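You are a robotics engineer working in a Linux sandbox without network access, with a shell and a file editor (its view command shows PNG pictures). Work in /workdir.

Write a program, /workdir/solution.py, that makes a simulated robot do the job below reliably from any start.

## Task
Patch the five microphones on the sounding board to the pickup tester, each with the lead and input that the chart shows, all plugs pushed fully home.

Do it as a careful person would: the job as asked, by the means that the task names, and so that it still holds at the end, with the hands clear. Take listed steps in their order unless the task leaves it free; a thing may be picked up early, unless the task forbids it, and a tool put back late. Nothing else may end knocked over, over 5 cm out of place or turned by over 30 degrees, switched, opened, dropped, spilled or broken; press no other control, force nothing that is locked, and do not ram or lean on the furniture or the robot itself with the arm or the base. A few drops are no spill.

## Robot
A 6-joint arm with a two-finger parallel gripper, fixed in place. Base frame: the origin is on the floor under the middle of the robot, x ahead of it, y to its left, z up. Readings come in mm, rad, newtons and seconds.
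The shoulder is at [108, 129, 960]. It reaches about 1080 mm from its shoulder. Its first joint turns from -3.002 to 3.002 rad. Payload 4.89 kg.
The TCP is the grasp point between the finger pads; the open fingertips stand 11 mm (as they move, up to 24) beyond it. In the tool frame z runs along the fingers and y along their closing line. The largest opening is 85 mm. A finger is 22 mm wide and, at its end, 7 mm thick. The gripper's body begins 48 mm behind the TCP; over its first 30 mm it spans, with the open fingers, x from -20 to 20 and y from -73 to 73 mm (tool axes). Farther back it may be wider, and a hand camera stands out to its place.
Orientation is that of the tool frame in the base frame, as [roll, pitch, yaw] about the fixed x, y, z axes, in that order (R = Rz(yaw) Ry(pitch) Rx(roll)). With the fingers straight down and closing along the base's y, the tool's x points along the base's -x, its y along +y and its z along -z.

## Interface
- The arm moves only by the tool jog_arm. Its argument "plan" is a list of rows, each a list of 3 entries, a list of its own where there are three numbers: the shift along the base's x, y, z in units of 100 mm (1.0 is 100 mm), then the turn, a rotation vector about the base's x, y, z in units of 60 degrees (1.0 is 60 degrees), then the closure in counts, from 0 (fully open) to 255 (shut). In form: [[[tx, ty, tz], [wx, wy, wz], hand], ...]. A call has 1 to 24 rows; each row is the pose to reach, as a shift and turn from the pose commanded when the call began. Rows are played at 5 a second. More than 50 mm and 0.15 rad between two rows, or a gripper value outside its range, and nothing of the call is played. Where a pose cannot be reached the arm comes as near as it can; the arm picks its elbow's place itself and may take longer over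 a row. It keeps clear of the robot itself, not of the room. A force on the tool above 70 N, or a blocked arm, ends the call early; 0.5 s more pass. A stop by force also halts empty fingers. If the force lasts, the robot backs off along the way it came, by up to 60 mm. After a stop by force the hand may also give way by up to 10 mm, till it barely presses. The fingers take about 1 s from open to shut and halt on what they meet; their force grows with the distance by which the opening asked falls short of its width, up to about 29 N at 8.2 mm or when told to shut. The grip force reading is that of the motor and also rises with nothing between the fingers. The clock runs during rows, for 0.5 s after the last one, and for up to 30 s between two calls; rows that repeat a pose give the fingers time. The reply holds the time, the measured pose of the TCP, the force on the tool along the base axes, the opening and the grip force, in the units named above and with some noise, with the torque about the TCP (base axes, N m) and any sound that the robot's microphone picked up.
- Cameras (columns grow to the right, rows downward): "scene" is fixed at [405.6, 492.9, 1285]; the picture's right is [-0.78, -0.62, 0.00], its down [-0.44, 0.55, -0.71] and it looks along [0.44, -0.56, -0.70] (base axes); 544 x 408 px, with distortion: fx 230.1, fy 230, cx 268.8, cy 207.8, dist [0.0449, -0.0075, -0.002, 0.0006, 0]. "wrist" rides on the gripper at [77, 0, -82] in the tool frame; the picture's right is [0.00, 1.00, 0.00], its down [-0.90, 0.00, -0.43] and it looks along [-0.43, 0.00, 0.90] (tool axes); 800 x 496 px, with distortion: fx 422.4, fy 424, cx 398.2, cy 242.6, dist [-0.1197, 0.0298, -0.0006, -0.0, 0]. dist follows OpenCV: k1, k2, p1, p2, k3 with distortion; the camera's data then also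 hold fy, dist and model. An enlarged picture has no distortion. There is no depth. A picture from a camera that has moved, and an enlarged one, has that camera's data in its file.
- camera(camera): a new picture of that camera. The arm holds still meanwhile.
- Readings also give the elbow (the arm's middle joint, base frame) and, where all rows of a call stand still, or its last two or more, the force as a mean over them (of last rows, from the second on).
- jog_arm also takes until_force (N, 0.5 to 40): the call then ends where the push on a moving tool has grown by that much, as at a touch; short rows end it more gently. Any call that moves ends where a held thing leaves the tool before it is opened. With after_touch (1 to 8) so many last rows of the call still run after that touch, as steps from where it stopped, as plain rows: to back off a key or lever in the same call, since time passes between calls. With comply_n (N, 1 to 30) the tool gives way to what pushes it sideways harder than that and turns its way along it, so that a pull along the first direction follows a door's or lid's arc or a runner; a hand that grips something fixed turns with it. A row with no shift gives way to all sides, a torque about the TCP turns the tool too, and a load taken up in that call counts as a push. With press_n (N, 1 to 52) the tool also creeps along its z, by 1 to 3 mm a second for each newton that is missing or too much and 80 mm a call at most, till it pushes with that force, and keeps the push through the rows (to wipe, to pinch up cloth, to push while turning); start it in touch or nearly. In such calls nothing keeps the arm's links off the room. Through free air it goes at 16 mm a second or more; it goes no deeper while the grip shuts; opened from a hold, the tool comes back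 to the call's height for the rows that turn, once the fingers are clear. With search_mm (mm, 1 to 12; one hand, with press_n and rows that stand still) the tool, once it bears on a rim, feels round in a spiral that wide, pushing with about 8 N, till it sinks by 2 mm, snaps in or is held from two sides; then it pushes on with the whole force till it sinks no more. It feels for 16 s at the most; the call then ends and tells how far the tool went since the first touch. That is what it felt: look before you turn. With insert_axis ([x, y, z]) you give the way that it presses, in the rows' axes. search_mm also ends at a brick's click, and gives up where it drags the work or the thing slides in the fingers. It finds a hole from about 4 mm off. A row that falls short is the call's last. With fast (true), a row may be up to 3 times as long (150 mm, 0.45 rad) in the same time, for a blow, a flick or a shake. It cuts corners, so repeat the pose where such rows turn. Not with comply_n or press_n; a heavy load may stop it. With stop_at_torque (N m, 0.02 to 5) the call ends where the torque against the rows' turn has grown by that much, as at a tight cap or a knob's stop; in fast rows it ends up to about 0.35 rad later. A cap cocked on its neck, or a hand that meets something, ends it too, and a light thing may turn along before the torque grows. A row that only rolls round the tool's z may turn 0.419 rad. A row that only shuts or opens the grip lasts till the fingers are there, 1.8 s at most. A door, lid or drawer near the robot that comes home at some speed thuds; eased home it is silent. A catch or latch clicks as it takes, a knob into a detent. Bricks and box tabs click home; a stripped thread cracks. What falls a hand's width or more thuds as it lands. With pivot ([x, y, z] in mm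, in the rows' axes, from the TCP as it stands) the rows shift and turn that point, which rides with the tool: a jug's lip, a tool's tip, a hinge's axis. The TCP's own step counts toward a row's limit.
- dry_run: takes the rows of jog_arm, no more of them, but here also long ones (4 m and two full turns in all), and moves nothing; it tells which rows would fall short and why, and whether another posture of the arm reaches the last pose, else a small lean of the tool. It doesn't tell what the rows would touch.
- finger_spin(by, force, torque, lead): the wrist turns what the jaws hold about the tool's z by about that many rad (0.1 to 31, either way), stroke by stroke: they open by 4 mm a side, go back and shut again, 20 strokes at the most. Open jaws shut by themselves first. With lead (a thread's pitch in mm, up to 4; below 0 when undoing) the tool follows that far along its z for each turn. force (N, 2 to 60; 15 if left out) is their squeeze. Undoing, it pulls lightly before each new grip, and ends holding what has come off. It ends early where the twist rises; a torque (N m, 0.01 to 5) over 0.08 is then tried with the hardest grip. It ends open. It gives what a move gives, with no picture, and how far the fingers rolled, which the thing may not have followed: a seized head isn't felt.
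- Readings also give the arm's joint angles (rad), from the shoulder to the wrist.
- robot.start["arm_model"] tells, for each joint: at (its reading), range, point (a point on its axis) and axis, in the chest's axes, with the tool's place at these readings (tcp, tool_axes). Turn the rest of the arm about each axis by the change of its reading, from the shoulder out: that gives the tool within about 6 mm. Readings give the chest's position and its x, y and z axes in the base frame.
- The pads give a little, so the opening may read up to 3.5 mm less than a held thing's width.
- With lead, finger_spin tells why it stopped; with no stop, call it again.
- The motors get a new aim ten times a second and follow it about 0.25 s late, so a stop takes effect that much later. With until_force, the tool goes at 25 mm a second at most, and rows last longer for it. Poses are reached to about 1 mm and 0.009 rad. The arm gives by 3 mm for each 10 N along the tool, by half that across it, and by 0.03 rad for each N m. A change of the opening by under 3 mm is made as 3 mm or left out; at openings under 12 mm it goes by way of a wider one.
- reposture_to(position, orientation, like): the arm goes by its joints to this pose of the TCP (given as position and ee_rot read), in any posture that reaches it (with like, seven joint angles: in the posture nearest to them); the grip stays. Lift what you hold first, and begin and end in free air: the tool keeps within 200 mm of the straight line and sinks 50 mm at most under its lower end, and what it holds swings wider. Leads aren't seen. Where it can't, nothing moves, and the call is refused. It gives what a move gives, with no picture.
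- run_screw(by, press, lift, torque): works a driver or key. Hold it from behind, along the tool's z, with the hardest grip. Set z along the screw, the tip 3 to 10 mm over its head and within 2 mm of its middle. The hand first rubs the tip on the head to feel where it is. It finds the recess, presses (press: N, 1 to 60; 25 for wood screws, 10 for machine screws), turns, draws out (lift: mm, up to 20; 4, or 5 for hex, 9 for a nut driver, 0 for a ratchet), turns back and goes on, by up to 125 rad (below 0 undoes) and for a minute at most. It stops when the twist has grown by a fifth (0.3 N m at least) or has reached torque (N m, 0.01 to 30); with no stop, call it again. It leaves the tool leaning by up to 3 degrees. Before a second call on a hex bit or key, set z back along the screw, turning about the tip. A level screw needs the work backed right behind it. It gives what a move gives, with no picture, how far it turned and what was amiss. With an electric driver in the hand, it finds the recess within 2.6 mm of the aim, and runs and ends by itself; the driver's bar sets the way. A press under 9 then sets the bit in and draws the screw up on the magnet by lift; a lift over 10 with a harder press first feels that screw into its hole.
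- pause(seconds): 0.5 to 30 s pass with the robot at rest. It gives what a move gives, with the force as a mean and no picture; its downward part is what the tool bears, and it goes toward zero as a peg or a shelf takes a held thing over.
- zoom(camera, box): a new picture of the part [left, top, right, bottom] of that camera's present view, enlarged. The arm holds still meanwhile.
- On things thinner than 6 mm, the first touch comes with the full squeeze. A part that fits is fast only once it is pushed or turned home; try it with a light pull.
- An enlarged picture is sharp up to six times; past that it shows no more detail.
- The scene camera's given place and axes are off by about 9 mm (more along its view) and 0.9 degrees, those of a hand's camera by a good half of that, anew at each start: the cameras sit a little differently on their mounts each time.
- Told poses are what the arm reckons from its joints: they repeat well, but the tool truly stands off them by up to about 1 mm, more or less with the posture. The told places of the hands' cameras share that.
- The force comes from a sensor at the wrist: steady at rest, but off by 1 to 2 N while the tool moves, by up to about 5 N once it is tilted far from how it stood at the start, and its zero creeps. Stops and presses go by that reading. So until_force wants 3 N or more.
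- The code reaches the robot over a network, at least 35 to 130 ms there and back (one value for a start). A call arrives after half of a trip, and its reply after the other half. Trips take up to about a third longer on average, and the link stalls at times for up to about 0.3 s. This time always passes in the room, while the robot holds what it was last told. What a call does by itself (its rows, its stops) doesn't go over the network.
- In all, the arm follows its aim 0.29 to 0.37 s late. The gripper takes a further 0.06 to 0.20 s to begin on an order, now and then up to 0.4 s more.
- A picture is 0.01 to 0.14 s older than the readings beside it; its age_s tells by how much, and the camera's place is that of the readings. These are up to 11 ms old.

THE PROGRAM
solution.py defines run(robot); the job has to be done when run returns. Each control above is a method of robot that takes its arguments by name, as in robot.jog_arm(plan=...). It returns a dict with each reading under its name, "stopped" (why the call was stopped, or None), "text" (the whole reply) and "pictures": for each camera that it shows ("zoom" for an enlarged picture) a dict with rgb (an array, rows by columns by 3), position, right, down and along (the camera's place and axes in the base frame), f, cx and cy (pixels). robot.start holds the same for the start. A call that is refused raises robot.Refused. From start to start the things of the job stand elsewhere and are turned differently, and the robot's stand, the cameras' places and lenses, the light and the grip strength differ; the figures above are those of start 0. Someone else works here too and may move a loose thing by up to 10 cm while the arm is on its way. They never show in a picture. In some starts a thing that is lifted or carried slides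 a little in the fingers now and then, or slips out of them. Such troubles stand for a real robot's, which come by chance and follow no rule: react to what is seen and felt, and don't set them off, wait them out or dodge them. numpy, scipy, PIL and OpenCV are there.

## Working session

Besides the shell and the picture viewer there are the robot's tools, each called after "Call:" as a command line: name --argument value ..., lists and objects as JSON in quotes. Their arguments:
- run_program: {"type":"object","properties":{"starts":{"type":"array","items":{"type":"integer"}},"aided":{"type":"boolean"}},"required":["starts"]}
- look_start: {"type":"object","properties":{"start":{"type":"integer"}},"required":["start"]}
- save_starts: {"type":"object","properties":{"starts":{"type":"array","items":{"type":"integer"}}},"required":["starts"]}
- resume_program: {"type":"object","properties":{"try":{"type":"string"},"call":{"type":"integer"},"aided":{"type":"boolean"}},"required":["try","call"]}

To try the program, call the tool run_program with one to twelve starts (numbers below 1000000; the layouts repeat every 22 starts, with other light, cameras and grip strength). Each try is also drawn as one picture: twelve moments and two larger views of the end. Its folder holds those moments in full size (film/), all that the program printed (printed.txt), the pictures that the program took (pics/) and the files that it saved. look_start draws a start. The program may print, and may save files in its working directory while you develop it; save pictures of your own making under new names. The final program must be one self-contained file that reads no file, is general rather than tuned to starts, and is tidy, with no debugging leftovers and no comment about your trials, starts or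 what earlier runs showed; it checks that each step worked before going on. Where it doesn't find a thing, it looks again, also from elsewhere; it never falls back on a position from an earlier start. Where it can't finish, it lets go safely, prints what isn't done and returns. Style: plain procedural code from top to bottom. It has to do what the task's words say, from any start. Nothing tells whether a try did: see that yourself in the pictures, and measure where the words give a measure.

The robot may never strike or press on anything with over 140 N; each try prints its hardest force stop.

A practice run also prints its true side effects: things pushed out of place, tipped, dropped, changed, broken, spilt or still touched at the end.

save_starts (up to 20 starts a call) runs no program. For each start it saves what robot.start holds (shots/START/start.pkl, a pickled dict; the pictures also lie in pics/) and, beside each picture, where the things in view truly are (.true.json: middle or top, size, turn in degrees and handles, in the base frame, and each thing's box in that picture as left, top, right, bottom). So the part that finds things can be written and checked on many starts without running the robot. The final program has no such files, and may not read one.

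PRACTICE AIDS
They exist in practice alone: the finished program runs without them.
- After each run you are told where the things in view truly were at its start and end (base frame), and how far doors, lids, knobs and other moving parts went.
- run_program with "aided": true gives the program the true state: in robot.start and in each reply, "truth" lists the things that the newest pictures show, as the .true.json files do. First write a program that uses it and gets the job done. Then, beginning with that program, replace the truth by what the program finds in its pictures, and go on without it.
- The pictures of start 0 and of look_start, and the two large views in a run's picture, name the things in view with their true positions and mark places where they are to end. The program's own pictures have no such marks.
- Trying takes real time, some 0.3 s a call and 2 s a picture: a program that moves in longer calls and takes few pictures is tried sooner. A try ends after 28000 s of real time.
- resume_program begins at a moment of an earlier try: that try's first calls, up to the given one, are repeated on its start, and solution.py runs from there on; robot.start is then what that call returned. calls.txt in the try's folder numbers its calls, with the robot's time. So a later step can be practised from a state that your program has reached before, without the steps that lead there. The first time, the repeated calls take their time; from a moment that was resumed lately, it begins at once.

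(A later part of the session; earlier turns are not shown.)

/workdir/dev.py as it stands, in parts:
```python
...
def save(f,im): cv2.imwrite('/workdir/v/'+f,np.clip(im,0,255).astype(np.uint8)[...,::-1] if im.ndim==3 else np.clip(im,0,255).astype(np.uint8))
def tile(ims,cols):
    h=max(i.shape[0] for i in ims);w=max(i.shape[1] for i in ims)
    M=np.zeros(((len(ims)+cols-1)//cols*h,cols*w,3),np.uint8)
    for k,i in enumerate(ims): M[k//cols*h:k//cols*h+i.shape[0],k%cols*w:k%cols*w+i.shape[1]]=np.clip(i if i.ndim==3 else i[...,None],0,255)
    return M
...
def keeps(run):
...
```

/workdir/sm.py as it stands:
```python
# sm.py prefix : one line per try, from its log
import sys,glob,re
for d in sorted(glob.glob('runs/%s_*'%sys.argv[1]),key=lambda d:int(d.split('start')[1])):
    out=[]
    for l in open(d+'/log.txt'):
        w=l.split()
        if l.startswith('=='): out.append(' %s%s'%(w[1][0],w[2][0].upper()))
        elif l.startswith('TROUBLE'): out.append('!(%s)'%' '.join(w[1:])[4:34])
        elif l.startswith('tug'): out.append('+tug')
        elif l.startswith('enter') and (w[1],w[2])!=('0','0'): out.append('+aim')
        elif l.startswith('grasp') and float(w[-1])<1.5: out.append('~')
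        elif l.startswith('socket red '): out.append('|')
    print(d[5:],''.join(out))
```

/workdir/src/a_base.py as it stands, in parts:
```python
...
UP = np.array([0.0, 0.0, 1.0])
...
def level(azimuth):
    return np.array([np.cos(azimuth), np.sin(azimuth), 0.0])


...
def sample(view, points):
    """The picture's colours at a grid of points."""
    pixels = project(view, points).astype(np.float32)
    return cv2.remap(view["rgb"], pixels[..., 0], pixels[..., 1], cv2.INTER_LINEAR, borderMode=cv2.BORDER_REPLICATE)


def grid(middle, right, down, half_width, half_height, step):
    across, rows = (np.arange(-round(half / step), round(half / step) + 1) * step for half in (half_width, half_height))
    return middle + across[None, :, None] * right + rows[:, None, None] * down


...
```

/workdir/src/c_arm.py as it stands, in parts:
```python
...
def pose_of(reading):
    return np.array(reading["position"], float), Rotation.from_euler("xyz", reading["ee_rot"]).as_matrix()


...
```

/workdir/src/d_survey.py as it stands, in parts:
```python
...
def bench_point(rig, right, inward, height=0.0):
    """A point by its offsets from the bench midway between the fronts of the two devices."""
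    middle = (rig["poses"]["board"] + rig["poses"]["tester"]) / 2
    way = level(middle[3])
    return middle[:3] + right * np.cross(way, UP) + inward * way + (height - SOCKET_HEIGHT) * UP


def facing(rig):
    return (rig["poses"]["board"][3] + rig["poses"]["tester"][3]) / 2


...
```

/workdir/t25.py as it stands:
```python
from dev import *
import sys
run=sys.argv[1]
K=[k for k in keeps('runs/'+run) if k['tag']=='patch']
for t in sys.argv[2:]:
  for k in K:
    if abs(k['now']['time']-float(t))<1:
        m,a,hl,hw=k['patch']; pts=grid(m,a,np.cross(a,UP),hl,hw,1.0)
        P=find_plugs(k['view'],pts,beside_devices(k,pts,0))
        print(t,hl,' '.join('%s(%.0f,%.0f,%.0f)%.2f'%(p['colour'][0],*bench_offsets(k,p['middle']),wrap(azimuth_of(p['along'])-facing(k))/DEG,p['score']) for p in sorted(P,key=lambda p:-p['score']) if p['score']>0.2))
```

Call:
run_program --starts '[1,3,4,5,6,8,10,11,13,14,15,19]'

```text
start 1: the program ran to its end; ended at 622 s after 304 calls; force stops 0; side effects: none; picture: runs/022_start1/film.png
truly, at the start (base frame, mm): red patch lead middle [699.0, 366.0, 743.0]; red jack plug middle [532.0, 199.0, 747.0], turned -49.0 degrees; red jack plug middle [867.0, 533.0, 747.0], turned -49.0 degrees; white patch lead middle [736.0, 277.0, 743.0]; white jack plug middle [571.0, 107.0, 747.0], turned -49.0 degrees; white jack plug middle [902.0, 445.0, 747.0], turned -48.0 degrees; green patch lead middle [597.0, 412.0, 743.0]; green jack plug middle [428.0, 247.0, 747.0], turned -50.0 degrees; green jack plug middle [767.0, 576.0, 747.0], turned -50.0 degrees; yellow patch lead middle [704.0, 315.0, 743.0]; yellow jack plug middle [531.0, 154.0, 747.0], turned -51.0 degrees; yellow jack plug middle [878.0, 475.0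, 747.0], turned -51.0 degrees; blue patch lead middle [667.0, 398.0, 743.0]; blue jack plug middle [504.0, 226.0, 747.0], turned -48.0 degrees; blue jack plug middle [831.0, 568.0, 747.0], turned -48.0 degrees
truly, at the end (base frame, mm): red patch lead middle [614.0, 353.0, 762.0]; red jack plug middle [435.0, 304.0, 786.0], turned 84.0 degrees; red jack plug middle [659.0, 529.0, 786.0], turned 45.0 degrees; white patch lead middle [633.0, 336.0, 764.0]; white jack plug middle [466.0, 335.0, 786.0], turned 55.0 degrees; white jack plug middle [631.0, 500.0, 786.0], turned 45.0 degrees; green patch lead middle [675.0, 436.0, 770.0]; green jack plug middle [497.0, 366.0, 786.0], turned 58.0 degrees; green jack plug middle [744.0, 613.0, 786.0], turned -135.0 degrees; yellow patch lead middle [691.0, 393.0, 762.0]; yellow jack plug middle [528.0, 397.0, 786.0], turned 46.0 degrees; yellow jack plug middle [688.0, 557.0, 786.0], turned 44.0 degrees; blue patch lead middle [686.0, 416.0, 768.0]; blue jack plug middle [559.0, 428.0, 786.0], turned 45.0 degrees; blue jack plug middle [716.0, 585.0, 786.0], turned 25.0 degrees; piezo ring middle [890.0, 715.0, 747.0], turned 45.0 degrees
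sockets seen in 7 pictures, misfit 0.15 mm
green lead is in the tester
green lead is in the board
blue lead is in the tester
blue lead is in the board
red lead is in the board
red lead is in the tester
yellow lead is in the tester
yellow lead is in the board
white lead is in the board
white lead is in the tester
all five microphones are patched

start 3: the program ran to its end; ended at 619 s after 306 calls; force stops 0; side effects: none; picture: runs/022_start3/film.png
truly, at the start (base frame, mm): red patch lead middle [605.0, 353.0, 743.0]; red jack plug middle [439.0, 185.0, 747.0], turned -49.0 degrees; red jack plug middle [773.0, 520.0, 747.0], turned -49.0 degrees; white patch lead middle [710.0, 345.0, 743.0]; white jack plug middle [538.0, 182.0, 747.0], turned -51.0 degrees; white jack plug middle [882.0, 507.0, 747.0], turned -50.0 degrees; green patch lead middle [576.0, 461.0, 743.0]; green jack plug middle [409.0, 293.0, 747.0], turned -49.0 degrees; green jack plug middle [744.0, 628.0, 747.0], turned -49.0 degrees; yellow patch lead middle [655.0, 347.0, 743.0]; yellow jack plug middle [486.0, 181.0, 747.0], turned -50.0 degrees; yellow jack plug middle [825.0, 512.0, 747.0], turned -49.0 degrees; blue patch lead middle [584.0, 390.0, 743.0]; blue jack plug middle [418.0, 222.0, 747.0], turned -49.0 degrees; blue jack plug middle [752.0, 557.0, 747.0], turned -49.0 degrees
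truly, at the end (base frame, mm): red patch lead middle [543.0, 355.0, 762.0]; red jack plug middle [364.0, 304.0, 786.0], turned -137.0 degrees; red jack plug middle [589.0, 529.0, 786.0], turned 44.0 degrees; white patch lead middle [561.0, 335.0, 764.0]; white jack plug middle [395.0, 335.0, 786.0], turned 89.0 degrees; white jack plug middle [560.0, 501.0, 786.0], turned 32.0 degrees; green patch lead middle [605.0, 436.0, 770.0]; green jack plug middle [426.0, 366.0, 786.0], turned 48.0 degrees; green jack plug middle [673.0, 614.0, 786.0], turned -133.0 degrees; yellow patch lead middle [619.0, 393.0, 762.0]; yellow jack plug middle [457.0, 397.0, 786.0], turned -179.0 degrees; yellow jack plug middle [617.0, 557.0, 786.0], turned 35.0 degrees; blue patch lead middle [616.0, 417.0, 765.0]; blue jack plug middle [488.0, 428.0, 786.0], turned 46.0 degrees; blue jack plug middle [645.0, 585.0, 786.0], turned 11.0 degrees; piezo ring middle [819.0, 715.0, 747.0], turned 45.0 degrees
sockets seen in 7 pictures, misfit 0.08 mm
green lead is in the tester
green lead is in the board
blue lead is in the tester
blue lead is in the board
red lead is in the board
the red plug stands 11.5 mm out of the tester
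red lead is in the tester
yellow lead is in the tester
yellow lead is in the board
white lead is in the board
white lead is in the tester
all five microphones are patched

start 4: the program ran to its end; ended at 642 s after 323 calls; force stops 0; side effects: none; picture: runs/022_start4/film.png
truly, at the start (base frame, mm): red patch lead middle [603.0, 419.0, 743.0]; red jack plug middle [433.0, 254.0, 747.0], turned -50.0 degrees; red jack plug middle [774.0, 582.0, 747.0], turned -50.0 degrees; white patch lead middle [708.0, 405.0, 743.0]; white jack plug middle [540.0, 239.0, 747.0], turned -50.0 degrees; white jack plug middle [878.0, 570.0, 747.0], turned -49.0 degrees; green patch lead middle [530.0, 507.0, 743.0]; green jack plug middle [362.0, 342.0, 747.0], turned -50.0 degrees; green jack plug middle [701.0, 671.0, 747.0], turned -49.0 degrees; yellow patch lead middle [668.0, 418.0, 743.0]; yellow jack plug middle [503.0, 248.0, 747.0], turned -49.0 degrees; yellow jack plug middle [834.0, 586.0, 747.0], turned -48.0 degrees; blue patch lead middle [567.0, 460.0, 743.0]; blue jack plug middle [399.0, 294.0, 747.0], turned -50.0 degrees; blue jack plug middle [737.0, 624.0, 747.0], turned -49.0 degrees; patch chart middle [384.0, 726.0, 873.0], turned 47.0 degrees
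truly, at the end (base frame, mm): red patch lead middle [545.0, 426.0, 763.0]; red jack plug middle [364.0, 374.0, 786.0], turned 66.0 degrees; red jack plug middle [589.0, 599.0, 786.0], turned -133.0 degrees; white patch lead middle [561.0, 405.0, 764.0]; white jack plug middle [395.0, 405.0, 786.0], turned 67.0 degrees; white jack plug middle [560.0, 571.0, 786.0], turned 45.0 degrees; green patch lead middle [603.0, 508.0, 768.0]; green jack plug middle [426.0, 437.0, 786.0], turned 46.0 degrees; green jack plug middle [673.0, 684.0, 786.0], turned -135.0 degrees; yellow patch lead middle [620.0, 463.0, 763.0]; yellow jack plug middle [457.0, 468.0, 786.0], turned 56.0 degrees; yellow jack plug middle [617.0, 628.0, 786.0], turned 46.0 degrees; blue patch lead middle [617.0, 488.0, 765.0]; blue jack plug middle [488.0, 499.0, 786.0], turned 45.0 degrees; blue jack plug middle [645.0, 656.0, 786.0], turned -130.0 degrees; piezo ring middle [820.0, 786.0, 747.0], turned 45.0 degrees
sockets seen in 7 pictures, misfit 0.11 mm
green lead is in the tester
green lead is in the board
the blue plug stands 12.5 mm out of the tester
blue lead is in the tester
blue lead is in the board
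red lead is in the board
the red plug stands 11.6 mm out of the tester
red lead is in the tester
yellow lead is in the board
yellow lead is in the tester
white lead is in the board
white lead is in the tester
all five microphones are patched

start 5: the program ran to its end; ended at 675 s after 325 calls; force stops 0; side effects: none; picture: runs/022_start5/film.png
truly, at the start (base frame, mm): red patch lead middle [649.0, 397.0, 743.0]; red jack plug middle [481.0, 230.0, 747.0], turned -50.0 degrees; red jack plug middle [818.0, 562.0, 747.0], turned -49.0 degrees; white patch lead middle [728.0, 353.0, 743.0]; white jack plug middle [556.0, 191.0, 747.0], turned -51.0 degrees; white jack plug middle [901.0, 513.0, 747.0], turned -51.0 degrees; green patch lead middle [587.0, 470.0, 743.0]; green jack plug middle [416.0, 307.0, 747.0], turned -51.0 degrees; green jack plug middle [759.0, 632.0, 747.0], turned -50.0 degrees; yellow patch lead middle [687.0, 392.0, 743.0]; yellow jack plug middle [521.0, 225.0, 747.0], turned -49.0 degrees; yellow jack plug middle [856.0, 559.0, 747.0], turned -49.0 degrees; blue patch lead middle [631.0, 441.0, 743.0]; blue jack plug middle [459.0, 278.0, 747.0], turned -51.0 degrees; blue jack plug middle [804.0, 602.0, 747.0], turned -51.0 degrees; patch chart middle [397.0, 675.0, 873.0], turned 56.0 degrees
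truly, at the end (base frame, mm): red patch lead middle [580.0, 389.0, 762.0]; red jack plug middle [399.0, 339.0, 786.0], turned -167.0 degrees; red jack plug middle [624.0, 564.0, 786.0], turned 45.0 degrees; white patch lead middle [596.0, 371.0, 763.0]; white jack plug middle [430.0, 370.0, 786.0], turned 137.0 degrees; white jack plug middle [596.0, 536.0, 786.0], turned 44.0 degrees; green patch lead middle [640.0, 472.0, 768.0]; green jack plug middle [462.0, 401.0, 786.0], turned 48.0 degrees; green jack plug middle [709.0, 649.0, 786.0], turned -134.0 degrees; yellow patch lead middle [656.0, 429.0, 762.0]; yellow jack plug middle [493.0, 432.0, 786.0], turned 45.0 degrees; yellow jack plug middle [652.0, 592.0, 786.0], turned 41.0 degrees; blue patch lead middle [663.0, 465.0, 764.0]; blue jack plug middle [524.0, 463.0, 786.0], turned 46.0 degrees; blue jack plug middle [681.0, 621.0, 786.0], turned 20.0 degrees; piezo ring middle [855.0, 750.0, 747.0], turned 45.0 degrees
sockets seen in 7 pictures, misfit 0.11 mm
green lead is in the tester
green lead is in the board
blue lead is in the tester
blue lead is in the board
red lead is in the board
red lead is in the tester
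yellow lead is in the tester
yellow lead is in the board
white lead is in the board
white lead is in the tester
all five microphones are patched

start 6: the program ran to its end; ended at 663 s after 331 calls; force stops 0; side effects: none; picture: runs/022_start6/film.png
truly, at the start (base frame, mm): red patch lead middle [592.0, 412.0, 743.0]; red jack plug middle [425.0, 244.0, 747.0], turned -49.0 degrees; red jack plug middle [760.0, 578.0, 747.0], turned -49.0 degrees; white patch lead middle [698.0, 400.0, 743.0]; white jack plug middle [537.0, 226.0, 747.0], turned -47.0 degrees; white jack plug middle [860.0, 572.0, 747.0], turned -47.0 degrees; green patch lead middle [583.0, 519.0, 743.0]; green jack plug middle [405.0, 363.0, 747.0], turned -53.0 degrees; green jack plug middle [761.0, 674.0, 747.0], turned -53.0 degrees; yellow patch lead middle [656.0, 416.0, 743.0]; yellow jack plug middle [494.0, 244.0, 747.0], turned -48.0 degrees; yellow jack plug middle [820.0, 587.0, 747.0], turned -47.0 degrees; blue patch lead middle [548.0, 424.0, 743.0]; blue jack plug middle [384.0, 253.0, 747.0], turned -48.0 degrees; blue jack plug middle [712.0, 594.0, 747.0], turned -48.0 degrees; patch chart middle [342.0, 669.0, 873.0], turned 64.0 degrees
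truly, at the end (base frame, mm): red patch lead middle [508.0, 389.0, 761.0]; red jack plug middle [328.0, 339.0, 786.0], turned 51.0 degrees; red jack plug middle [553.0, 564.0, 786.0], turned 45.0 degrees; white patch lead middle [525.0, 370.0, 764.0]; white jack plug middle [360.0, 370.0, 786.0], turned 115.0 degrees; white jack plug middle [525.0, 536.0, 786.0], turned 45.0 degrees; green patch lead middle [569.0, 469.0, 769.0]; green jack plug middle [391.0, 401.0, 786.0], turned -141.0 degrees; green jack plug middle [638.0, 649.0, 786.0], turned 45.0 degrees; yellow patch lead middle [584.0, 428.0, 763.0]; yellow jack plug middle [422.0, 432.0, 786.0], turned 70.0 degrees; yellow jack plug middle [582.0, 592.0, 786.0], turned 45.0 degrees; blue patch lead middle [580.0, 453.0, 765.0]; blue jack plug middle [453.0, 464.0, 786.0], turned 45.0 degrees; blue jack plug middle [610.0, 621.0, 786.0], turned -126.0 degrees; patch chart middle [342.0, 669.0, 873.0], turned 64.0 degrees
sockets seen in 7 pictures, misfit 0.08 mm
green lead is in the board
trying again: the green lead cannot be taken anywhere
trying again: the green lead cannot be taken anywhere
the green plug stands 12.5 mm out of the tester
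green lead is in the tester
blue lead is in the tester
blue lead is in the board
red lead is in the board
red lead is in the tester
yellow lead is in the board
yellow lead is in the tester
white lead is in the board
white lead is in the tester
all five microphones are patched

start 8: the program ran to its end; ended at 43 s after 26 calls; force stops 0; side effects: none; picture: runs/022_start8/film.png
truly, at the start (base frame, mm): red patch lead middle [697.0, 362.0, 743.0]; red jack plug middle [530.0, 194.0, 747.0], turned -49.0 degrees; red jack plug middle [865.0, 528.0, 747.0], turned -49.0 degrees; white patch lead middle [752.0, 314.0, 743.0]; white jack plug middle [591.0, 141.0, 747.0], turned -47.0 degrees; white jack plug middle [915.0, 485.0, 747.0], turned -47.0 degrees; green patch lead middle [603.0, 407.0, 743.0]; green jack plug middle [447.0, 229.0, 747.0], turned -46.0 degrees; green jack plug middle [760.0, 583.0, 747.0], turned -45.0 degrees; yellow patch lead middle [716.0, 337.0, 743.0]; yellow jack plug middle [550.0, 169.0, 747.0], turned -49.0 degrees; yellow jack plug middle [884.0, 504.0, 747.0], turned -49.0 degrees; blue patch lead middle [664.0, 397.0, 743.0]; blue jack plug middle [505.0, 222.0, 747.0], turned -47.0 degrees; blue jack plug middle [824.0, 571.0, 747.0], turned -46.0 degrees; patch chart middle [456.0, 683.0, 873.0], turned 61.0 degrees
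truly, at the end (base frame, mm): red patch lead middle [697.0, 362.0, 743.0]; red jack plug middle [530.0, 194.0, 747.0], turned -49.0 degrees; red jack plug middle [865.0, 528.0, 747.0], turned -49.0 degrees; white patch lead middle [752.0, 314.0, 743.0]; white jack plug middle [591.0, 141.0, 747.0], turned -47.0 degrees; white jack plug middle [915.0, 485.0, 747.0], turned -47.0 degrees; green patch lead middle [603.0, 407.0, 743.0]; green jack plug middle [447.0, 229.0, 747.0], turned -46.0 degrees; green jack plug middle [760.0, 583.0, 747.0], turned -45.0 degrees; yellow patch lead middle [716.0, 337.0, 743.0]; yellow jack plug middle [550.0, 169.0, 747.0], turned -49.0 degrees; yellow jack plug middle [884.0, 504.0, 747.0], turned -49.0 degrees; blue patch lead middle [664.0, 397.0, 743.0]; blue jack plug middle [505.0, 222.0, 747.0], turned -47.0 degrees; blue jack plug middle [824.0, 571.0, 747.0], turned -46.0 degrees
sockets seen in 7 pictures, misfit 0.11 mm
cannot go on: the chart could not be read
not done: red lead to the board, red lead to the tester, yellow lead to the board, yellow lead to the tester, green lead to the board, green lead to the tester, blue lead to the board, blue lead to the tester, white lead to the board, white lead to the tester

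start 10: the program ran to its end; ended at 689 s after 330 calls; force stops 0; side effects: none; picture: runs/022_start10/film.png
truly, at the start (base frame, mm): red patch lead middle [577.0, 312.0, 743.0]; red jack plug middle [410.0, 145.0, 747.0], turned -49.0 degrees; red jack plug middle [745.0, 479.0, 747.0], turned -49.0 degrees; white patch lead middle [636.0, 276.0, 743.0]; white jack plug middle [470.0, 108.0, 747.0], turned -49.0 degrees; white jack plug middle [804.0, 442.0, 747.0], turned -49.0 degrees; green patch lead middle [539.0, 414.0, 743.0]; green jack plug middle [385.0, 235.0, 747.0], turned -45.0 degrees; yellow patch lead middle [610.0, 302.0, 743.0]; yellow jack plug middle [444.0, 134.0, 747.0], turned -49.0 degrees; yellow jack plug middle [778.0, 469.0, 747.0], turned -49.0 degrees; blue patch lead middle [552.0, 352.0, 743.0]; blue jack plug middle [389.0, 180.0, 747.0], turned -48.0 degrees; blue jack plug middle [716.0, 521.0, 747.0], turned -48.0 degrees; patch chart middle [337.0, 680.0, 873.0], turned 51.0 degrees
truly, at the end (base frame, mm): red patch lead middle [508.0, 318.0, 762.0]; red jack plug middle [329.0, 268.0, 786.0], turned 60.0 degrees; red jack plug middle [553.0, 493.0, 786.0], turned 45.0 degrees; white patch lead middle [525.0, 299.0, 764.0]; white jack plug middle [360.0, 299.0, 786.0], turned 109.0 degrees; white jack plug middle [525.0, 465.0, 786.0], turned 45.0 degrees; green patch lead middle [568.0, 400.0, 770.0]; green jack plug middle [391.0, 331.0, 786.0], turned -136.0 degrees; green jack plug middle [638.0, 578.0, 786.0], turned -135.0 degrees; yellow patch lead middle [585.0, 358.0, 763.0]; yellow jack plug middle [422.0, 362.0, 786.0], turned 45.0 degrees; yellow jack plug middle [581.0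, 522.0, 786.0], turned 43.0 degrees; blue patch lead middle [580.0, 382.0, 766.0]; blue jack plug middle [453.0, 393.0, 786.0], turned 46.0 degrees; blue jack plug middle [610.0, 550.0, 786.0], turned 40.0 degrees; piezo ring middle [784.0, 680.0, 747.0], turned 45.0 degrees
sockets seen in 6 pictures, misfit 0.10 mm
green lead is in the tester
green lead is in the board
blue lead is in the tester
blue lead is in the board
red lead is in the board
red lead is in the tester
yellow lead is in the tester
yellow lead is in the board
white lead is in the board
white lead is in the tester
all five microphones are patched

start 11: the program ran to its end; ended at 701 s after 355 calls; force stops 0; side effects: none; picture: runs/022_start11/film.png
truly, at the start (base frame, mm): red patch lead middle [544.0, 354.0, 743.0]; red jack plug middle [376.0, 187.0, 747.0], turned -49.0 degrees; red jack plug middle [713.0, 520.0, 747.0], turned -49.0 degrees; white patch lead middle [598.0, 310.0, 743.0]; white jack plug middle [436.0, 138.0, 747.0], turned -48.0 degrees; white jack plug middle [763.0, 480.0, 747.0], turned -47.0 degrees; green patch lead middle [518.0, 480.0, 743.0]; green jack plug middle [376.0, 291.0, 747.0], turned -41.0 degrees; green jack plug middle [661.0, 668.0, 747.0], turned -41.0 degrees; yellow patch lead middle [567.0, 331.0, 743.0]; yellow jack plug middle [398.0, 165.0, 747.0], turned -50.0 degrees; yellow jack plug middle [736.0, 496.0, 747.0], turned -49.0 degrees; blue patch lead middle [550.0, 425.0, 743.0]; blue jack plug middle [392.0, 249.0, 747.0], turned -46.0 degrees; blue jack plug middle [710.0, 599.0, 747.0], turned -46.0 degrees; patch chart middle [307.0, 721.0, 873.0], turned 52.0 degrees
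truly, at the end (base frame, mm): red patch lead middle [472.0, 356.0, 761.0]; red jack plug middle [518.0, 529.0, 786.0], turned -135.0 degrees; white patch lead middle [489.0, 334.0, 763.0]; white jack plug middle [324.0, 335.0, 786.0], turned 160.0 degrees; white jack plug middle [490.0, 500.0, 786.0], turned 43.0 degrees; green patch lead middle [532.0, 439.0, 763.0]; green jack plug middle [355.0, 366.0, 786.0], turned 55.0 degrees; green jack plug middle [603.0, 613.0, 786.0], turned -136.0 degrees; yellow patch lead middle [549.0, 393.0, 762.0]; yellow jack plug middle [386.0, 397.0, 786.0], turned 48.0 degrees; yellow jack plug middle [546.0, 557.0, 786.0], turned -130.0 degrees; blue patch lead middle [545.0, 417.0, 765.0]; blue jack plug middle [417.0, 428.0, 786.0], turned 47.0 degrees; blue jack plug middle [574.0, 585.0, 786.0], turned -56.0 degrees; piezo ring middle [749.0, 715.0, 747.0], turned 45.0 degrees; red scrap tray middle [692.0, 793.0, 752.0], turned 45.0 degrees
sockets seen in 6 pictures, misfit 0.12 mm
green lead is in the board
green lead is in the tester
blue lead is in the tester
blue lead is in the board
red lead is in the board
trying again: the plug does not go home
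trying again: the arm was stopped: stopped in row 2: the force on the tool changed by as much as was asked; the commanded pose now lies on the row's line, as far along as the tool got
red lead is in the tester
yellow lead is in the tester
yellow lead is in the board
white lead is in the board
white lead is in the tester
all five microphones are patched

start 13: the program ran to its end; ended at 718 s after 356 calls; force stops 0; side effects: none; picture: runs/022_start13/film.png
truly, at the start (base frame, mm): red patch lead middle [640.0, 448.0, 743.0]; red jack plug middle [472.0, 282.0, 747.0], turned -50.0 degrees; white patch lead middle [661.0, 366.0, 743.0]; white jack plug middle [502.0, 192.0, 747.0], turned -47.0 degrees; green patch lead middle [574.0, 524.0, 743.0]; green jack plug middle [414.0, 349.0, 747.0], turned -47.0 degrees; green jack plug middle [735.0, 697.0, 747.0], turned -46.0 degrees; yellow patch lead middle [646.0, 408.0, 743.0]; yellow jack plug middle [479.0, 240.0, 747.0], turned -49.0 degrees; blue patch lead middle [585.0, 464.0, 743.0]; blue jack plug middle [417.0, 298.0, 747.0], turned -50.0 degrees; blue jack plug middle [754.0, 629.0, 747.0], turned -49.0 degrees
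truly, at the end (base frame, mm): red patch lead middle [543.0, 424.0, 761.0]; red jack plug middle [364.0, 375.0, 786.0], turned 95.0 degrees; red jack plug middle [589.0, 599.0, 786.0], turned 44.0 degrees; white patch lead middle [560.0, 405.0, 763.0]; white jack plug middle [395.0, 406.0, 786.0], turned -152.0 degrees; white jack plug middle [560.0, 571.0, 786.0], turned 45.0 degrees; green patch lead middle [602.0, 508.0, 764.0]; green jack plug middle [426.0, 437.0, 786.0], turned -169.0 degrees; green jack plug middle [673.0, 684.0, 786.0], turned -134.0 degrees; yellow patch lead middle [624.0, 510.0, 771.0]; yellow jack plug middle [457.0, 468.0, 786.0], turned -135.0 degrees; yellow jack plug middle [617.0, 628.0, 786.0], turned 46.0 degrees; blue patch lead middle [615.0, 490.0, 768.0]; blue jack plug middle [488.0, 499.0, 786.0], turned 45.0 degrees; blue jack plug middle [645.0, 656.0, 786.0], turned 55.0 degrees; piezo ring middle [819.0, 786.0, 747.0], turned 45.0 degrees
sockets seen in 7 pictures, misfit 0.12 mm
green lead is in the tester
green lead is in the board
blue lead is in the tester
blue lead is in the board
red lead is in the board
red lead is in the tester
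yellow lead is in the tester
trying again: something lies in the way of the fingers
yellow lead is in the board
white lead is in the board
white lead is in the tester
all five microphones are patched

start 14: the program ran to its end; ended at 712 s after 358 calls; force stops 0; side effects: none; picture: runs/022_start14/film.png
truly, at the start (base frame, mm): red patch lead middle [654.0, 466.0, 743.0]; red jack plug middle [489.0, 296.0, 747.0], turned -49.0 degrees; red jack plug middle [820.0, 634.0, 747.0], turned -48.0 degrees; white patch lead middle [659.0, 352.0, 743.0]; white jack plug middle [500.0, 177.0, 747.0], turned -47.0 degrees; white jack plug middle [820.0, 526.0, 747.0], turned -46.0 degrees; green patch lead middle [613.0, 537.0, 744.0]; green jack plug middle [451.0, 365.0, 747.0], turned -44.0 degrees; yellow patch lead middle [673.0, 433.0, 743.0]; yellow jack plug middle [508.0, 263.0, 747.0], turned -48.0 degrees; yellow jack plug middle [838.0, 602.0, 747.0], turned -48.0 degrees; blue patch lead middle [605.0, 541.0, 743.0]; blue jack plug middle [430.0, 394.0, 747.0], turned -36.0 degrees
truly, at the end (base frame, mm): red patch lead middle [543.0, 419.0, 769.0]; red jack plug middle [364.0, 375.0, 786.0], turned -172.0 degrees; red jack plug middle [589.0, 599.0, 786.0], turned 44.0 degrees; white patch lead middle [560.0, 405.0, 764.0]; white jack plug middle [395.0, 406.0, 786.0], turned 179.0 degrees; white jack plug middle [560.0, 571.0, 786.0], turned 45.0 degrees; green patch lead middle [599.0, 513.0, 764.0]; green jack plug middle [426.0, 437.0, 786.0], turned -136.0 degrees; green jack plug middle [673.0, 684.0, 786.0], turned 41.0 degrees; yellow patch lead middle [620.0, 464.0, 763.0]; yellow jack plug middle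 [457.0, 468.0, 786.0], turned 66.0 degrees; yellow jack plug middle [617.0, 628.0, 786.0], turned 46.0 degrees; blue patch lead middle [647.0, 495.0, 763.0]; blue jack plug middle [488.0, 499.0, 786.0], turned -134.0 degrees; blue jack plug middle [645.0, 656.0, 786.0], turned -135.0 degrees; patch chart middle [430.0, 750.0, 873.0], turned 43.0 degrees
sockets seen in 7 pictures, misfit 0.06 mm
green lead is in the board
green lead is in the tester
trying again: the arm was stopped: stopped in row 1: the force on the tool changed by as much as was asked; the commanded pose now lies on the row's line, as far along as the tool got
trying again: the plug does not show where it was
trying again: the plug does not show where it was
trying again: the fingers did not get the cord
blue lead is in the board
blue lead is in the tester
red lead is in the board
red lead is in the tester
yellow lead is in the board
yellow lead is in the tester
white lead is in the board
white lead is in the tester
all five microphones are patched

start 15: the program ran to its end; ended at 1057 s after 703 calls; force stops 0; side effects: none; picture: runs/022_start15/film.png
truly, at the start (base frame, mm): red patch lead middle [584.0, 470.0, 743.0]; red jack plug middle [417.0, 302.0, 747.0], turned -49.0 degrees; red jack plug middle [752.0, 636.0, 747.0], turned -49.0 degrees; white patch lead middle [656.0, 407.0, 743.0]; white jack plug middle [489.0, 239.0, 747.0], turned -49.0 degrees; white jack plug middle [824.0, 573.0, 747.0], turned -49.0 degrees; green patch lead middle [545.0, 533.0, 743.0]; green jack plug middle [379.0, 364.0, 747.0], turned -49.0 degrees; green jack plug middle [712.0, 700.0, 747.0], turned -48.0 degrees; yellow patch lead middle [623.0, 453.0, 743.0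]; yellow jack plug middle [461.0, 280.0, 747.0], turned -47.0 degrees; yellow jack plug middle [785.0, 625.0, 747.0], turned -47.0 degrees; blue patch lead middle [558.0, 496.0, 743.0]; blue jack plug middle [391.0, 328.0, 747.0], turned -49.0 degrees; blue jack plug middle [726.0, 662.0, 747.0], turned -49.0 degrees
truly, at the end (base frame, mm): red patch lead middle [509.0, 465.0, 763.0]; red jack plug middle [328.0, 410.0, 786.0], turned -144.0 degrees; red jack plug middle [553.0, 635.0, 786.0], turned 45.0 degrees; white patch lead middle [534.0, 456.0, 765.0]; white jack plug middle [360.0, 441.0, 786.0], turned 47.0 degrees; white jack plug middle [525.0, 606.0, 786.0], turned 1.0 degrees; green patch lead middle [568.0, 544.0, 768.0]; green jack plug middle [391.0, 472.0, 786.0], turned 46.0 degrees; green jack plug middle [638.0, 720.0, 786.0], turned -133.0 degrees; yellow patch lead middle [509.0, 541.0, 752.0]; yellow jack plug middle [309.0, 571.0, 747.0], turned 69.0 degrees; yellow jack plug middle [582.0, 663.0, 786.0], turned 45.0 degrees; blue patch lead middle [583.0, 521.0, 765.0]; blue jack plug middle [453.0, 534.0, 786.0], turned 45.0 degrees; blue jack plug middle [610.0, 691.0, 786.0], turned 37.0 degrees
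sockets seen in 7 pictures, misfit 0.16 mm
green lead is in the tester
green lead is in the board
blue lead is in the tester
blue lead is in the board
red lead is in the board
red lead is in the tester
trying again: the plug does not show where it was
white lead is in the tester
white lead is in the board
trying again: the plug does not show where it was
trying again: the plug does not show where it was
trying again: the plug does not show where it was
yellow lead is in the tester
trying again: the yellow lead cannot be taken anywhere
trying again: the yellow lead cannot be taken anywhere
trying again: the yellow lead cannot be taken anywhere
trying again: the yellow lead cannot be taken anywhere
trying again: the yellow lead cannot be taken anywhere
trying again: the yellow lead cannot be taken anywhere
trying again: the yellow lead cannot be taken anywhere
trying again: the yellow lead cannot be taken anywhere
trying again: the yellow lead cannot be taken anywhere
trying again: the yellow lead cannot be taken anywhere
trying again: the yellow lead cannot be taken anywhere
trying again: the yellow lead cannot be taken anywhere
trying again: the yellow lead cannot be taken anywhere
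trying again: the yellow lead cannot be taken anywhere
not done: yellow lead to the board

start 19: the program ran to its end; ended at 661 s after 323 calls; force stops 0; side effects: none; picture: runs/022_start19/film.png
truly, at the start (base frame, mm): red patch lead middle [670.0, 410.0, 743.0]; red jack plug middle [503.0, 243.0, 747.0], turned -49.0 degrees; white patch lead middle [688.0, 328.0, 743.0]; white jack plug middle [521.0, 161.0, 747.0], turned -50.0 degrees; green patch lead middle [592.0, 469.0, 743.0]; green jack plug middle [417.0, 310.0, 747.0], turned -52.0 degrees; yellow patch lead middle [698.0, 387.0, 743.0]; yellow jack plug middle [528.0, 222.0, 747.0], turned -50.0 degrees; blue patch lead middle [613.0, 422.0, 743.0]; blue jack plug middle [439.0, 262.0, 747.0], turned -52.0 degrees; patch chart middle [345.0, 602.0, 873.0], turned 56.0 degrees
truly, at the end (base frame, mm): red patch lead middle [578.0, 383.0, 768.0]; red jack plug middle [399.0, 339.0, 786.0], turned -150.0 degrees; red jack plug middle [624.0, 564.0, 786.0], turned 45.0 degrees; white patch lead middle [595.0, 370.0, 764.0]; white jack plug middle [430.0, 370.0, 786.0], turned 75.0 degrees; white jack plug middle [596.0, 536.0, 786.0], turned 46.0 degrees; green patch lead middle [640.0, 471.0, 768.0]; green jack plug middle [461.0, 401.0, 786.0], turned 46.0 degrees; green jack plug middle [709.0, 649.0, 786.0], turned -133.0 degrees; yellow patch lead middle [656.0, 429.0, 762.0]; yellow jack plug middle [492.0, 432.0, 786.0], turned 51.0 degrees; yellow jack plug middle [652.0, 592.0, 786.0], turned 101.0 degrees; blue patch lead middle [689.0, 470.0, 761.0]; blue jack plug middle [524.0, 463.0, 786.0], turned 45.0 degrees; blue jack plug middle [681.0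, 621.0, 786.0], turned 41.0 degrees; piezo ring middle [855.0, 750.0, 747.0], turned 45.0 degrees
sockets seen in 7 pictures, misfit 0.12 mm
green lead is in the tester
green lead is in the board
blue lead is in the tester
blue lead is in the board
red lead is in the board
red lead is in the tester
yellow lead is in the board
yellow lead is in the tester
white lead is in the board
white lead is in the tester
all five microphones are patched
```

```bash
cd /workdir && python3 sm.py 022 | cut -c1-330; grep -v "^socket\|^  push\|^hides" runs/022_start15/log.txt | cut -c1-150 | sed -n '/== red tester/,$p' | head -48; cat > ov2.py <<'E'
# ov2.py run t0 t1 : straight overviews that differ from each other
from dev import *
import sys
ims=[]
for a in sys.argv[1:]:
  run,t0,t1=a.split(':'); last=None
  K=[k for k in keeps('runs/'+run) if k['tag']=='patch' and k['patch'][2]==230]
  for i in range(len(K)//2):
    k,l=K[2*i],K[2*i+1]; w=level(facing(k)); r=np.cross(w,UP)
    if not float(t0)<=k['now']['time']<=float(t1) or abs(pose_of(k['now'])[1][:,0]@r)>0.2 and abs(pose_of(k['now'])[1][:,1]@w)>0.2: continue
    pts=grid(bench_point(k,0,-115,3),r,-w,370,175,1.6)
    A,B=sample(k['view'],pts),sample(l['view'],pts); A[:,231:]=B[:,231:]
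    if last is not None and (abs(cv2.GaussianBlur(A-last,(0,0),2)).max(2)>40).sum()<60: continue
    last=A.copy(); A=np.ascontiguousarray(A); cv2.putText(A,'%s t%d'%(run[4:],k['now']['time']),(3,213),0,0.5,(255,0,255),2); ims.append(A)
print(len(ims)); save('a.png',tile(ims[:12],3))
E
python3 ov2.py 022_start15:300:700
```

```text
022_start1  gT gB bT bB rB rT yT yB wB wT||
022_start3  gT gB bT bB rB rT| yT yB wB wT||
022_start4  gT~ gB bT| bB rB rT| yB yT wB wT||
022_start5  gT gB bT bB bB+tug bB rB rT yT yB wB wT||
022_start6  gB gT gT!(green lead cannot be taken any) gT gT!(green lead cannot be taken any) gT~| bT bB rB rT yB yT wB wT||
022_start8 
022_start10  gT gB~ bT bB rB rT yT yB yB+tug yB wB+aim+aim wT||
022_start11  gB gT~ bT bB rB rT~!(plug does not go home) rT!(arm was stopped: stopped in ro) rT yT yB wB wT||
022_start13  gT~ gB bT bB rB rT yT yB yB+tug yB!(thing lies in the way of the f) yB yB+tug yB wB wT||
022_start14  gB gT bB~!(arm was stopped: stopped in ro) bB!(plug does not show where it wa) bB!(plug does not show where it wa) bT bB+tug!(fingers did not get the cord) bB bT rB rT yB yT wB wT||
022_start15  gT gB bT bB bB+tug bB rB rT yT!(plug does not show where it wa) wT wB yT!(plug does not show where it wa) yT!(plug does not show where it wa) yT!(plug does not show where it wa) yT+tug yB|| yT|| yB+tug yT+tug yT yB|| yB!(yellow lead cannot be taken an) yB|| yB!(yellow lead cannot be taken an) yB|| yB!(yellow lead ca
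022_start19  gT gB bT bB bB+tug bB rB rT yB yT wB wT||
== red tester 0 368.0
grasp (0, 0, 10, 49) 3.4
down -0.0 [0.1, -0.1, 1.4]
width 13.7
held [0.6, 0.5, 0.6, 0.5] [4.7, 7.8, 7.9, 5.7] tip [-0.4, -0.0, -0.5] misfit 0.3
enter 0 0 6.0 0.1
seen w(-219,-241) w(230,-243) y(230,-188)
== yellow tester 0 422.7
TROUBLE the plug does not show where it was
seen w(-219,-241) w(232,-243) y(227,-188)
== white tester 0 432.5
grasp (0, 10, 0, 49) 3.7
down 0.7 [0.3, 0.1, 0.3]
width 13.7
held [-0.0, -0.1, -0.1, -0.0] [4.8, 16.0, 8.9, 7.9] tip [-0.2, 0.0, 0.7] misfit 0.2
enter 0 0 6.1 -0.3
seen w(-302,-186)
== white board 0 491.3
grasp (0, 10, 0, 49) 3.7
down 0.6 [0.4, -0.4, 1.1]
width 14.0
held [-0.9, -1.0, -1.2, -1.2] [4.9, 4.6, 8.9, 9.9] tip [0.7, 0.0, 0.6] misfit 0.1
enter 0 0 6.4 0.1
seen y(226,-188)
== yellow tester 0 544.5
TROUBLE the plug does not show where it was
seen y(226,-188)
== yellow tester 1 554.5
TROUBLE the plug does not show where it was
seen y(227,-188)
== yellow tester 2 564.4
TROUBLE the plug does not show where it was
seen y(226,-188)
== yellow tester 3 574.5
tug [182.8, -172.0] [203.0, -137.5] 20.0 12.9
down 0.5 [-0.3, -0.3, 1.8]
drawn 2.9 [0.1, -0.6, 0.2]
seen
== yellow board 0 607.0
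seen
== yellow tester 0 621.0
seen
== yellow board 3 635.0
tug [13.6, -50.8] [44.0, -166.8] 70.0 -21.4
down 0.7 [-0.5, 0.3, -0.3]
drawn 2.9 [-4.5, 2.9, -0.9]
seen y(225,-78)
== yellow tester 3 680.6
8
```

View /workdir/v/a.png

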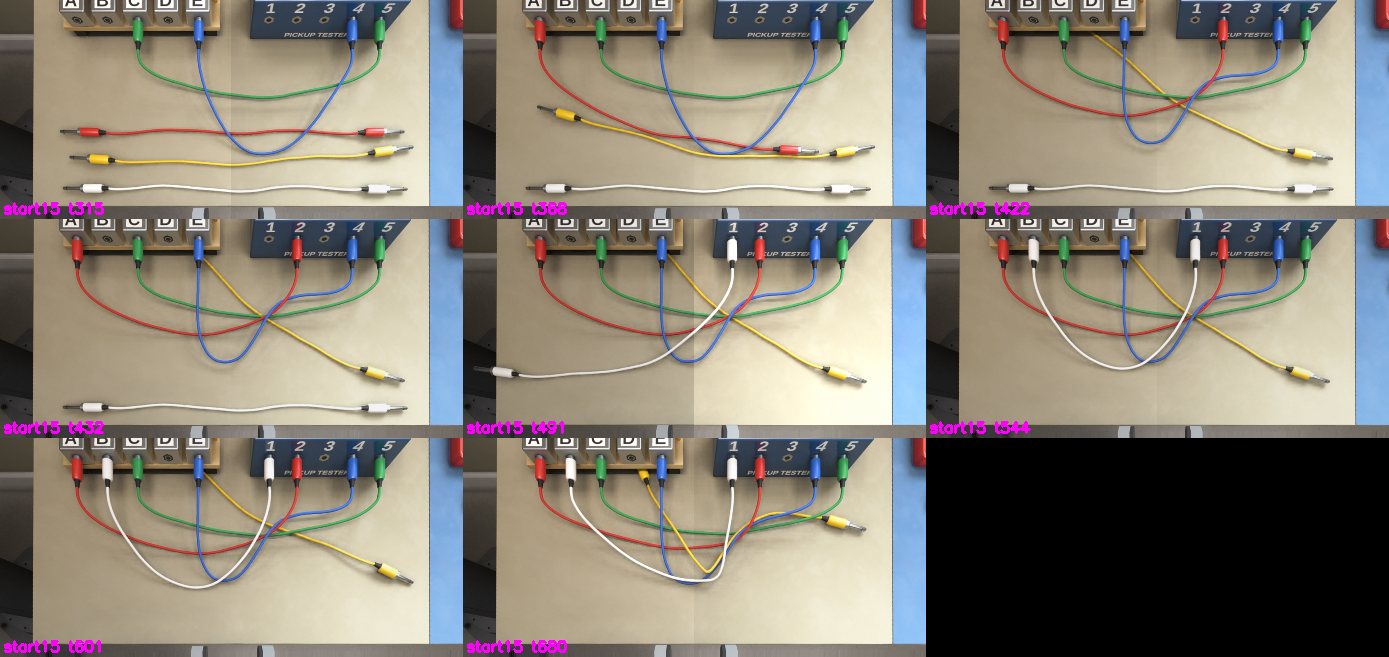

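```bash
cd /workdir && python3 t25.py 022_start15 427 428 549 550 601 && python3 - <<'E'
from dev import *
K=keeps('runs/022_start15'); ims=[]
k=[k for k in K if k['tag']=='patch' and k['patch'][2]==75 and k['now']['time']>422][0]
m,a,hl,hw=k['patch']; im=sample(k['view'],grid(m,a,np.cross(a,UP),hl,35,0.32)); ims.append(im)
hsv=cv2.cvtColor(np.float32(im/255),cv2.COLOR_RGB2HSV); h,w=im.shape[:2]; print(im[h//2-20:h//2+21:5,w//2],hsv[h//2-20:h//2+21:5,w//2],hsv[5,5])
P=[k for k in K if k['tag']=='patch' and k['patch'][2]==230]
for t in (720,790,1040):
    i=min(range(0,len(P),2),key=lambda i:abs(P[i]['now']['time']-t)); k,l=P[i],P[i+1]; w=level(facing(k)); r=np.cross(w,UP)
    pts=grid(bench_point(k,0,-115,3),r,-w,370,175,1.6); A,B=sample(k['view'],pts),sample(l['view'],pts); A[:,231:]=B[:,231:]; ims.append(A)
save('a.png',tile(ims,2))
E
grep -v "^socket\|^  push\|^hides" runs/022_start15/log.txt | cut -c1-150 | sed -n '/== yellow tester 3 680/,$p' | head -14
```

```text
427 75 w(230,-244,-90)0.51 w(256,-260,-106)0.29 w(229,-244,76)0.26 w(229,-244,76)0.26 y(230,-190,-106)0.23
549 75 y(228,-190,-111)0.24
601 230 w(-196,6,4)0.59 r(-244,6,-2)0.58 b(-53,6,-3)0.57 g(-148,6,0)0.53 g(-148,6,-2)0.52
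601 230 w(60,7,-4)0.56 r(102,6,1)0.52 g(237,5,-8)0.51 b(190,6,-2)0.51 y(248,-154,-115)0.29 r(355,30,12)0.23 r(358,25,40)0.21
[[254.66 254.91 149.29]
 [254.03 255.   179.56]
 [255.   255.   208.21]
 [254.37 254.94 180.02]
 [254.96 254.96 174.73]
 [255.   254.68 133.68]
 [255.   232.19  73.  ]
 [243.61 198.61  41.61]
 [216.12 181.    92.78]] [[60.15  0.41  1.  ]
 [60.77  0.3   1.  ]
 [60.    0.18  1.  ]
 [60.46  0.29  1.  ]
 [60.    0.31  1.  ]
 [59.84  0.48  1.  ]
 [52.48  0.71  1.  ]
 [46.63  0.83  0.96]
 [42.91  0.57  0.85]] [49.82  0.13  0.73]
== yellow tester 3 680.6
tug [6.0, -141.3] [-4.2, -102.6] 20.0 2.9
down 0.4 [0.0, -0.3, 0.9]
drawn 2.2 [0.5, -0.2, 0.6]
seen y(258,-75)
== yellow tester 0 706.8
grasp (0, 15, 0, 43) 3.0
down 0.5 [-0.9, 0.0, 1.1]
width 13.7
held [0.2, -0.0, -0.0, -0.1] [4.3, 12.8, 9.9, 8.2] tip [-0.2, 0.0, 0.1] misfit 0.4
enter 0 0 6.0 -0.7
seen
== yellow board 0 767.2
seen
```

View /workdir/v/a.png

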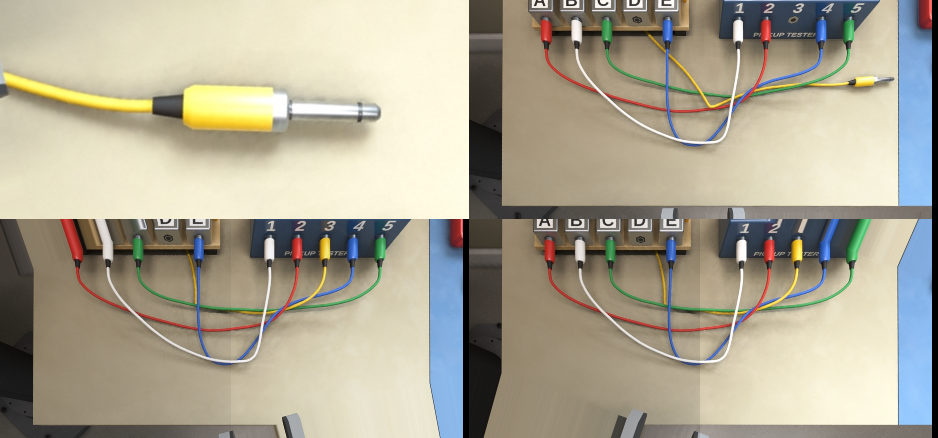

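```bash
cd /workdir && f(){ grep -v "^socket\|^hides\|^width" runs/022_start$1/log.txt | sed -n "/$2/,\$p" | head -$3 | cut -c1-150; echo; }; f 10 "== white board" 12; f 11 "== red tester" 20; f 13 "== yellow board" 16; f 6 "== green tester" 12; ls runs/022_start8/pics | tail -12 | tr '\n' ' '; python3 ov2.py 022_start6:100:125 022_start11:370:520 022_start13:470:580 022_start14:160:290
```

```text
== white board 0 549.7
grasp (0, 10, 0, 49) 3.7
down 0.4 [-0.6, -0.1, 2.1]
held [0.8, -0.0, -0.4, -1.0] [3.3, 2.6, 12.0, 12.5] tip [-0.9, 0.0, 0.2] misfit 1.4
enter 0 0 1.4 10.7
held [0.0, -0.5, 0.1, -0.0] [4.0, 4.7, 12.5, 11.8] tip [-0.1, 0.0, 0.3] misfit 1.4
enter 0 3.5 -0.3 15.1
held [-0.0, -0.6, 0.1, -0.1] [3.6, 4.2, 11.8, 11.8] tip [-0.0, 0.0, 0.1] misfit 1.5
enter 0 -3.5 5.9 -0.4
  push 14.9 5.7 
  push 24.6 12.9 
  push 29.6 13.9 snap

== red tester 0 323.9
grasp (0, 0, 20, 52) 0.7
down 0.7 [-1.1, -1.3, 0.7]
held [-1.6, -1.9, -1.9, -2.1] [4.9, 7.3, 9.2, 7.9] tip [1.7, -0.0, -0.3] misfit 0.6
enter 0 0 5.9 1.6
  push 16.9 4.2 
  push 26.9 10.1 
  push 29.4 10.0 snap
  push 30.8 13.6 
  push 30.9 20.2 
  push 32.7 23.5 
  push 42.6 2.5 
TROUBLE the plug does not go home
seen w(-227,-224) y(-235,-182) w(224,-214) r(106,8) y(216,-189)
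== red tester 1 379.1
grasp (0, 10, 0, 49) 3.7
down 0.4 [0.7, 0.2, 0.4]
held [2.4, 4.0, 3.6, 4.0] [2.5, 0.5, 0.2, 0.1] tip [-1.8, -0.1, -2.4] misfit 2.5
TROUBLE the arm was stopped: stopped in row 2: the force on the tool changed by as much as was asked; the commanded pose now lies on the row's line, a
seen w(-227,-224) r(125,-52) y(-235,-182) w(223,-214) y(216,-189)

== yellow board 0 438.2
seen y(-226,-216) w(-243,-233) w(209,-215)
== yellow board 3 449.4
tug [-182.1, -203.7] [-198.9, -140.9] 20.0 11.8
down -0.1 [1.2, -1.4, -0.7]
drawn 3.2 [0.0, -1.1, -1.2]
seen w(-244,-233) y(-244,-168) w(209,-215)
== yellow board 0 478.5
grasp (0, 10, 0, 49) 3.7
down 13.2 [0.6, -0.8, 0.8]
down 13.1 [0.6, -1.0, 0.8]
TROUBLE something lies in the way of the fingers
seen w(-241,-233) y(-193,-22) w(207,-215)
== yellow board 1 502.2
seen w(-244,-233) y(-193,-22) w(207,-214)
== yellow board 3 509.6

== green tester 0 106.1
seen y(-163,-191) b(-233,-110) r(-211,-142) w(-144,-234) r(241,-143) b(217,-102) g(251,-86) w(308,-218) y(288,-180)
== green tester 3 116.2
TROUBLE the green lead cannot be taken anywhere
seen w(-145,-234) b(-233,-111) y(-163,-191) r(-210,-142) r(240,-143) b(218,-102) g(249,-88) w(308,-218) y(288,-180)
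== green tester 0 119.2
seen y(-163,-191) b(-233,-110) w(-144,-234) r(241,-143) r(-211,-142) b(217,-103) g(251,-88) w(305,-219) y(286,-183)
== green tester 3 129.3
TROUBLE the green lead cannot be taken anywhere
seen y(-162,-191) b(-234,-110) w(-146,-235) r(-211,-142) r(241,-143) b(218,-103) g(251,-89) w(308,-218) y(287,-182)
== green tester 0 132.3
grasp (-8, 0, 15, 43) 0.5

017_wrist.json 017_wrist.png 019_wrist.json 019_wrist.png 021_wrist.json 021_wrist.png 024_wrist.json 024_wrist.png 027_wrist.json 027_wrist.png 030_wrist.json 030_wrist.png 9
```

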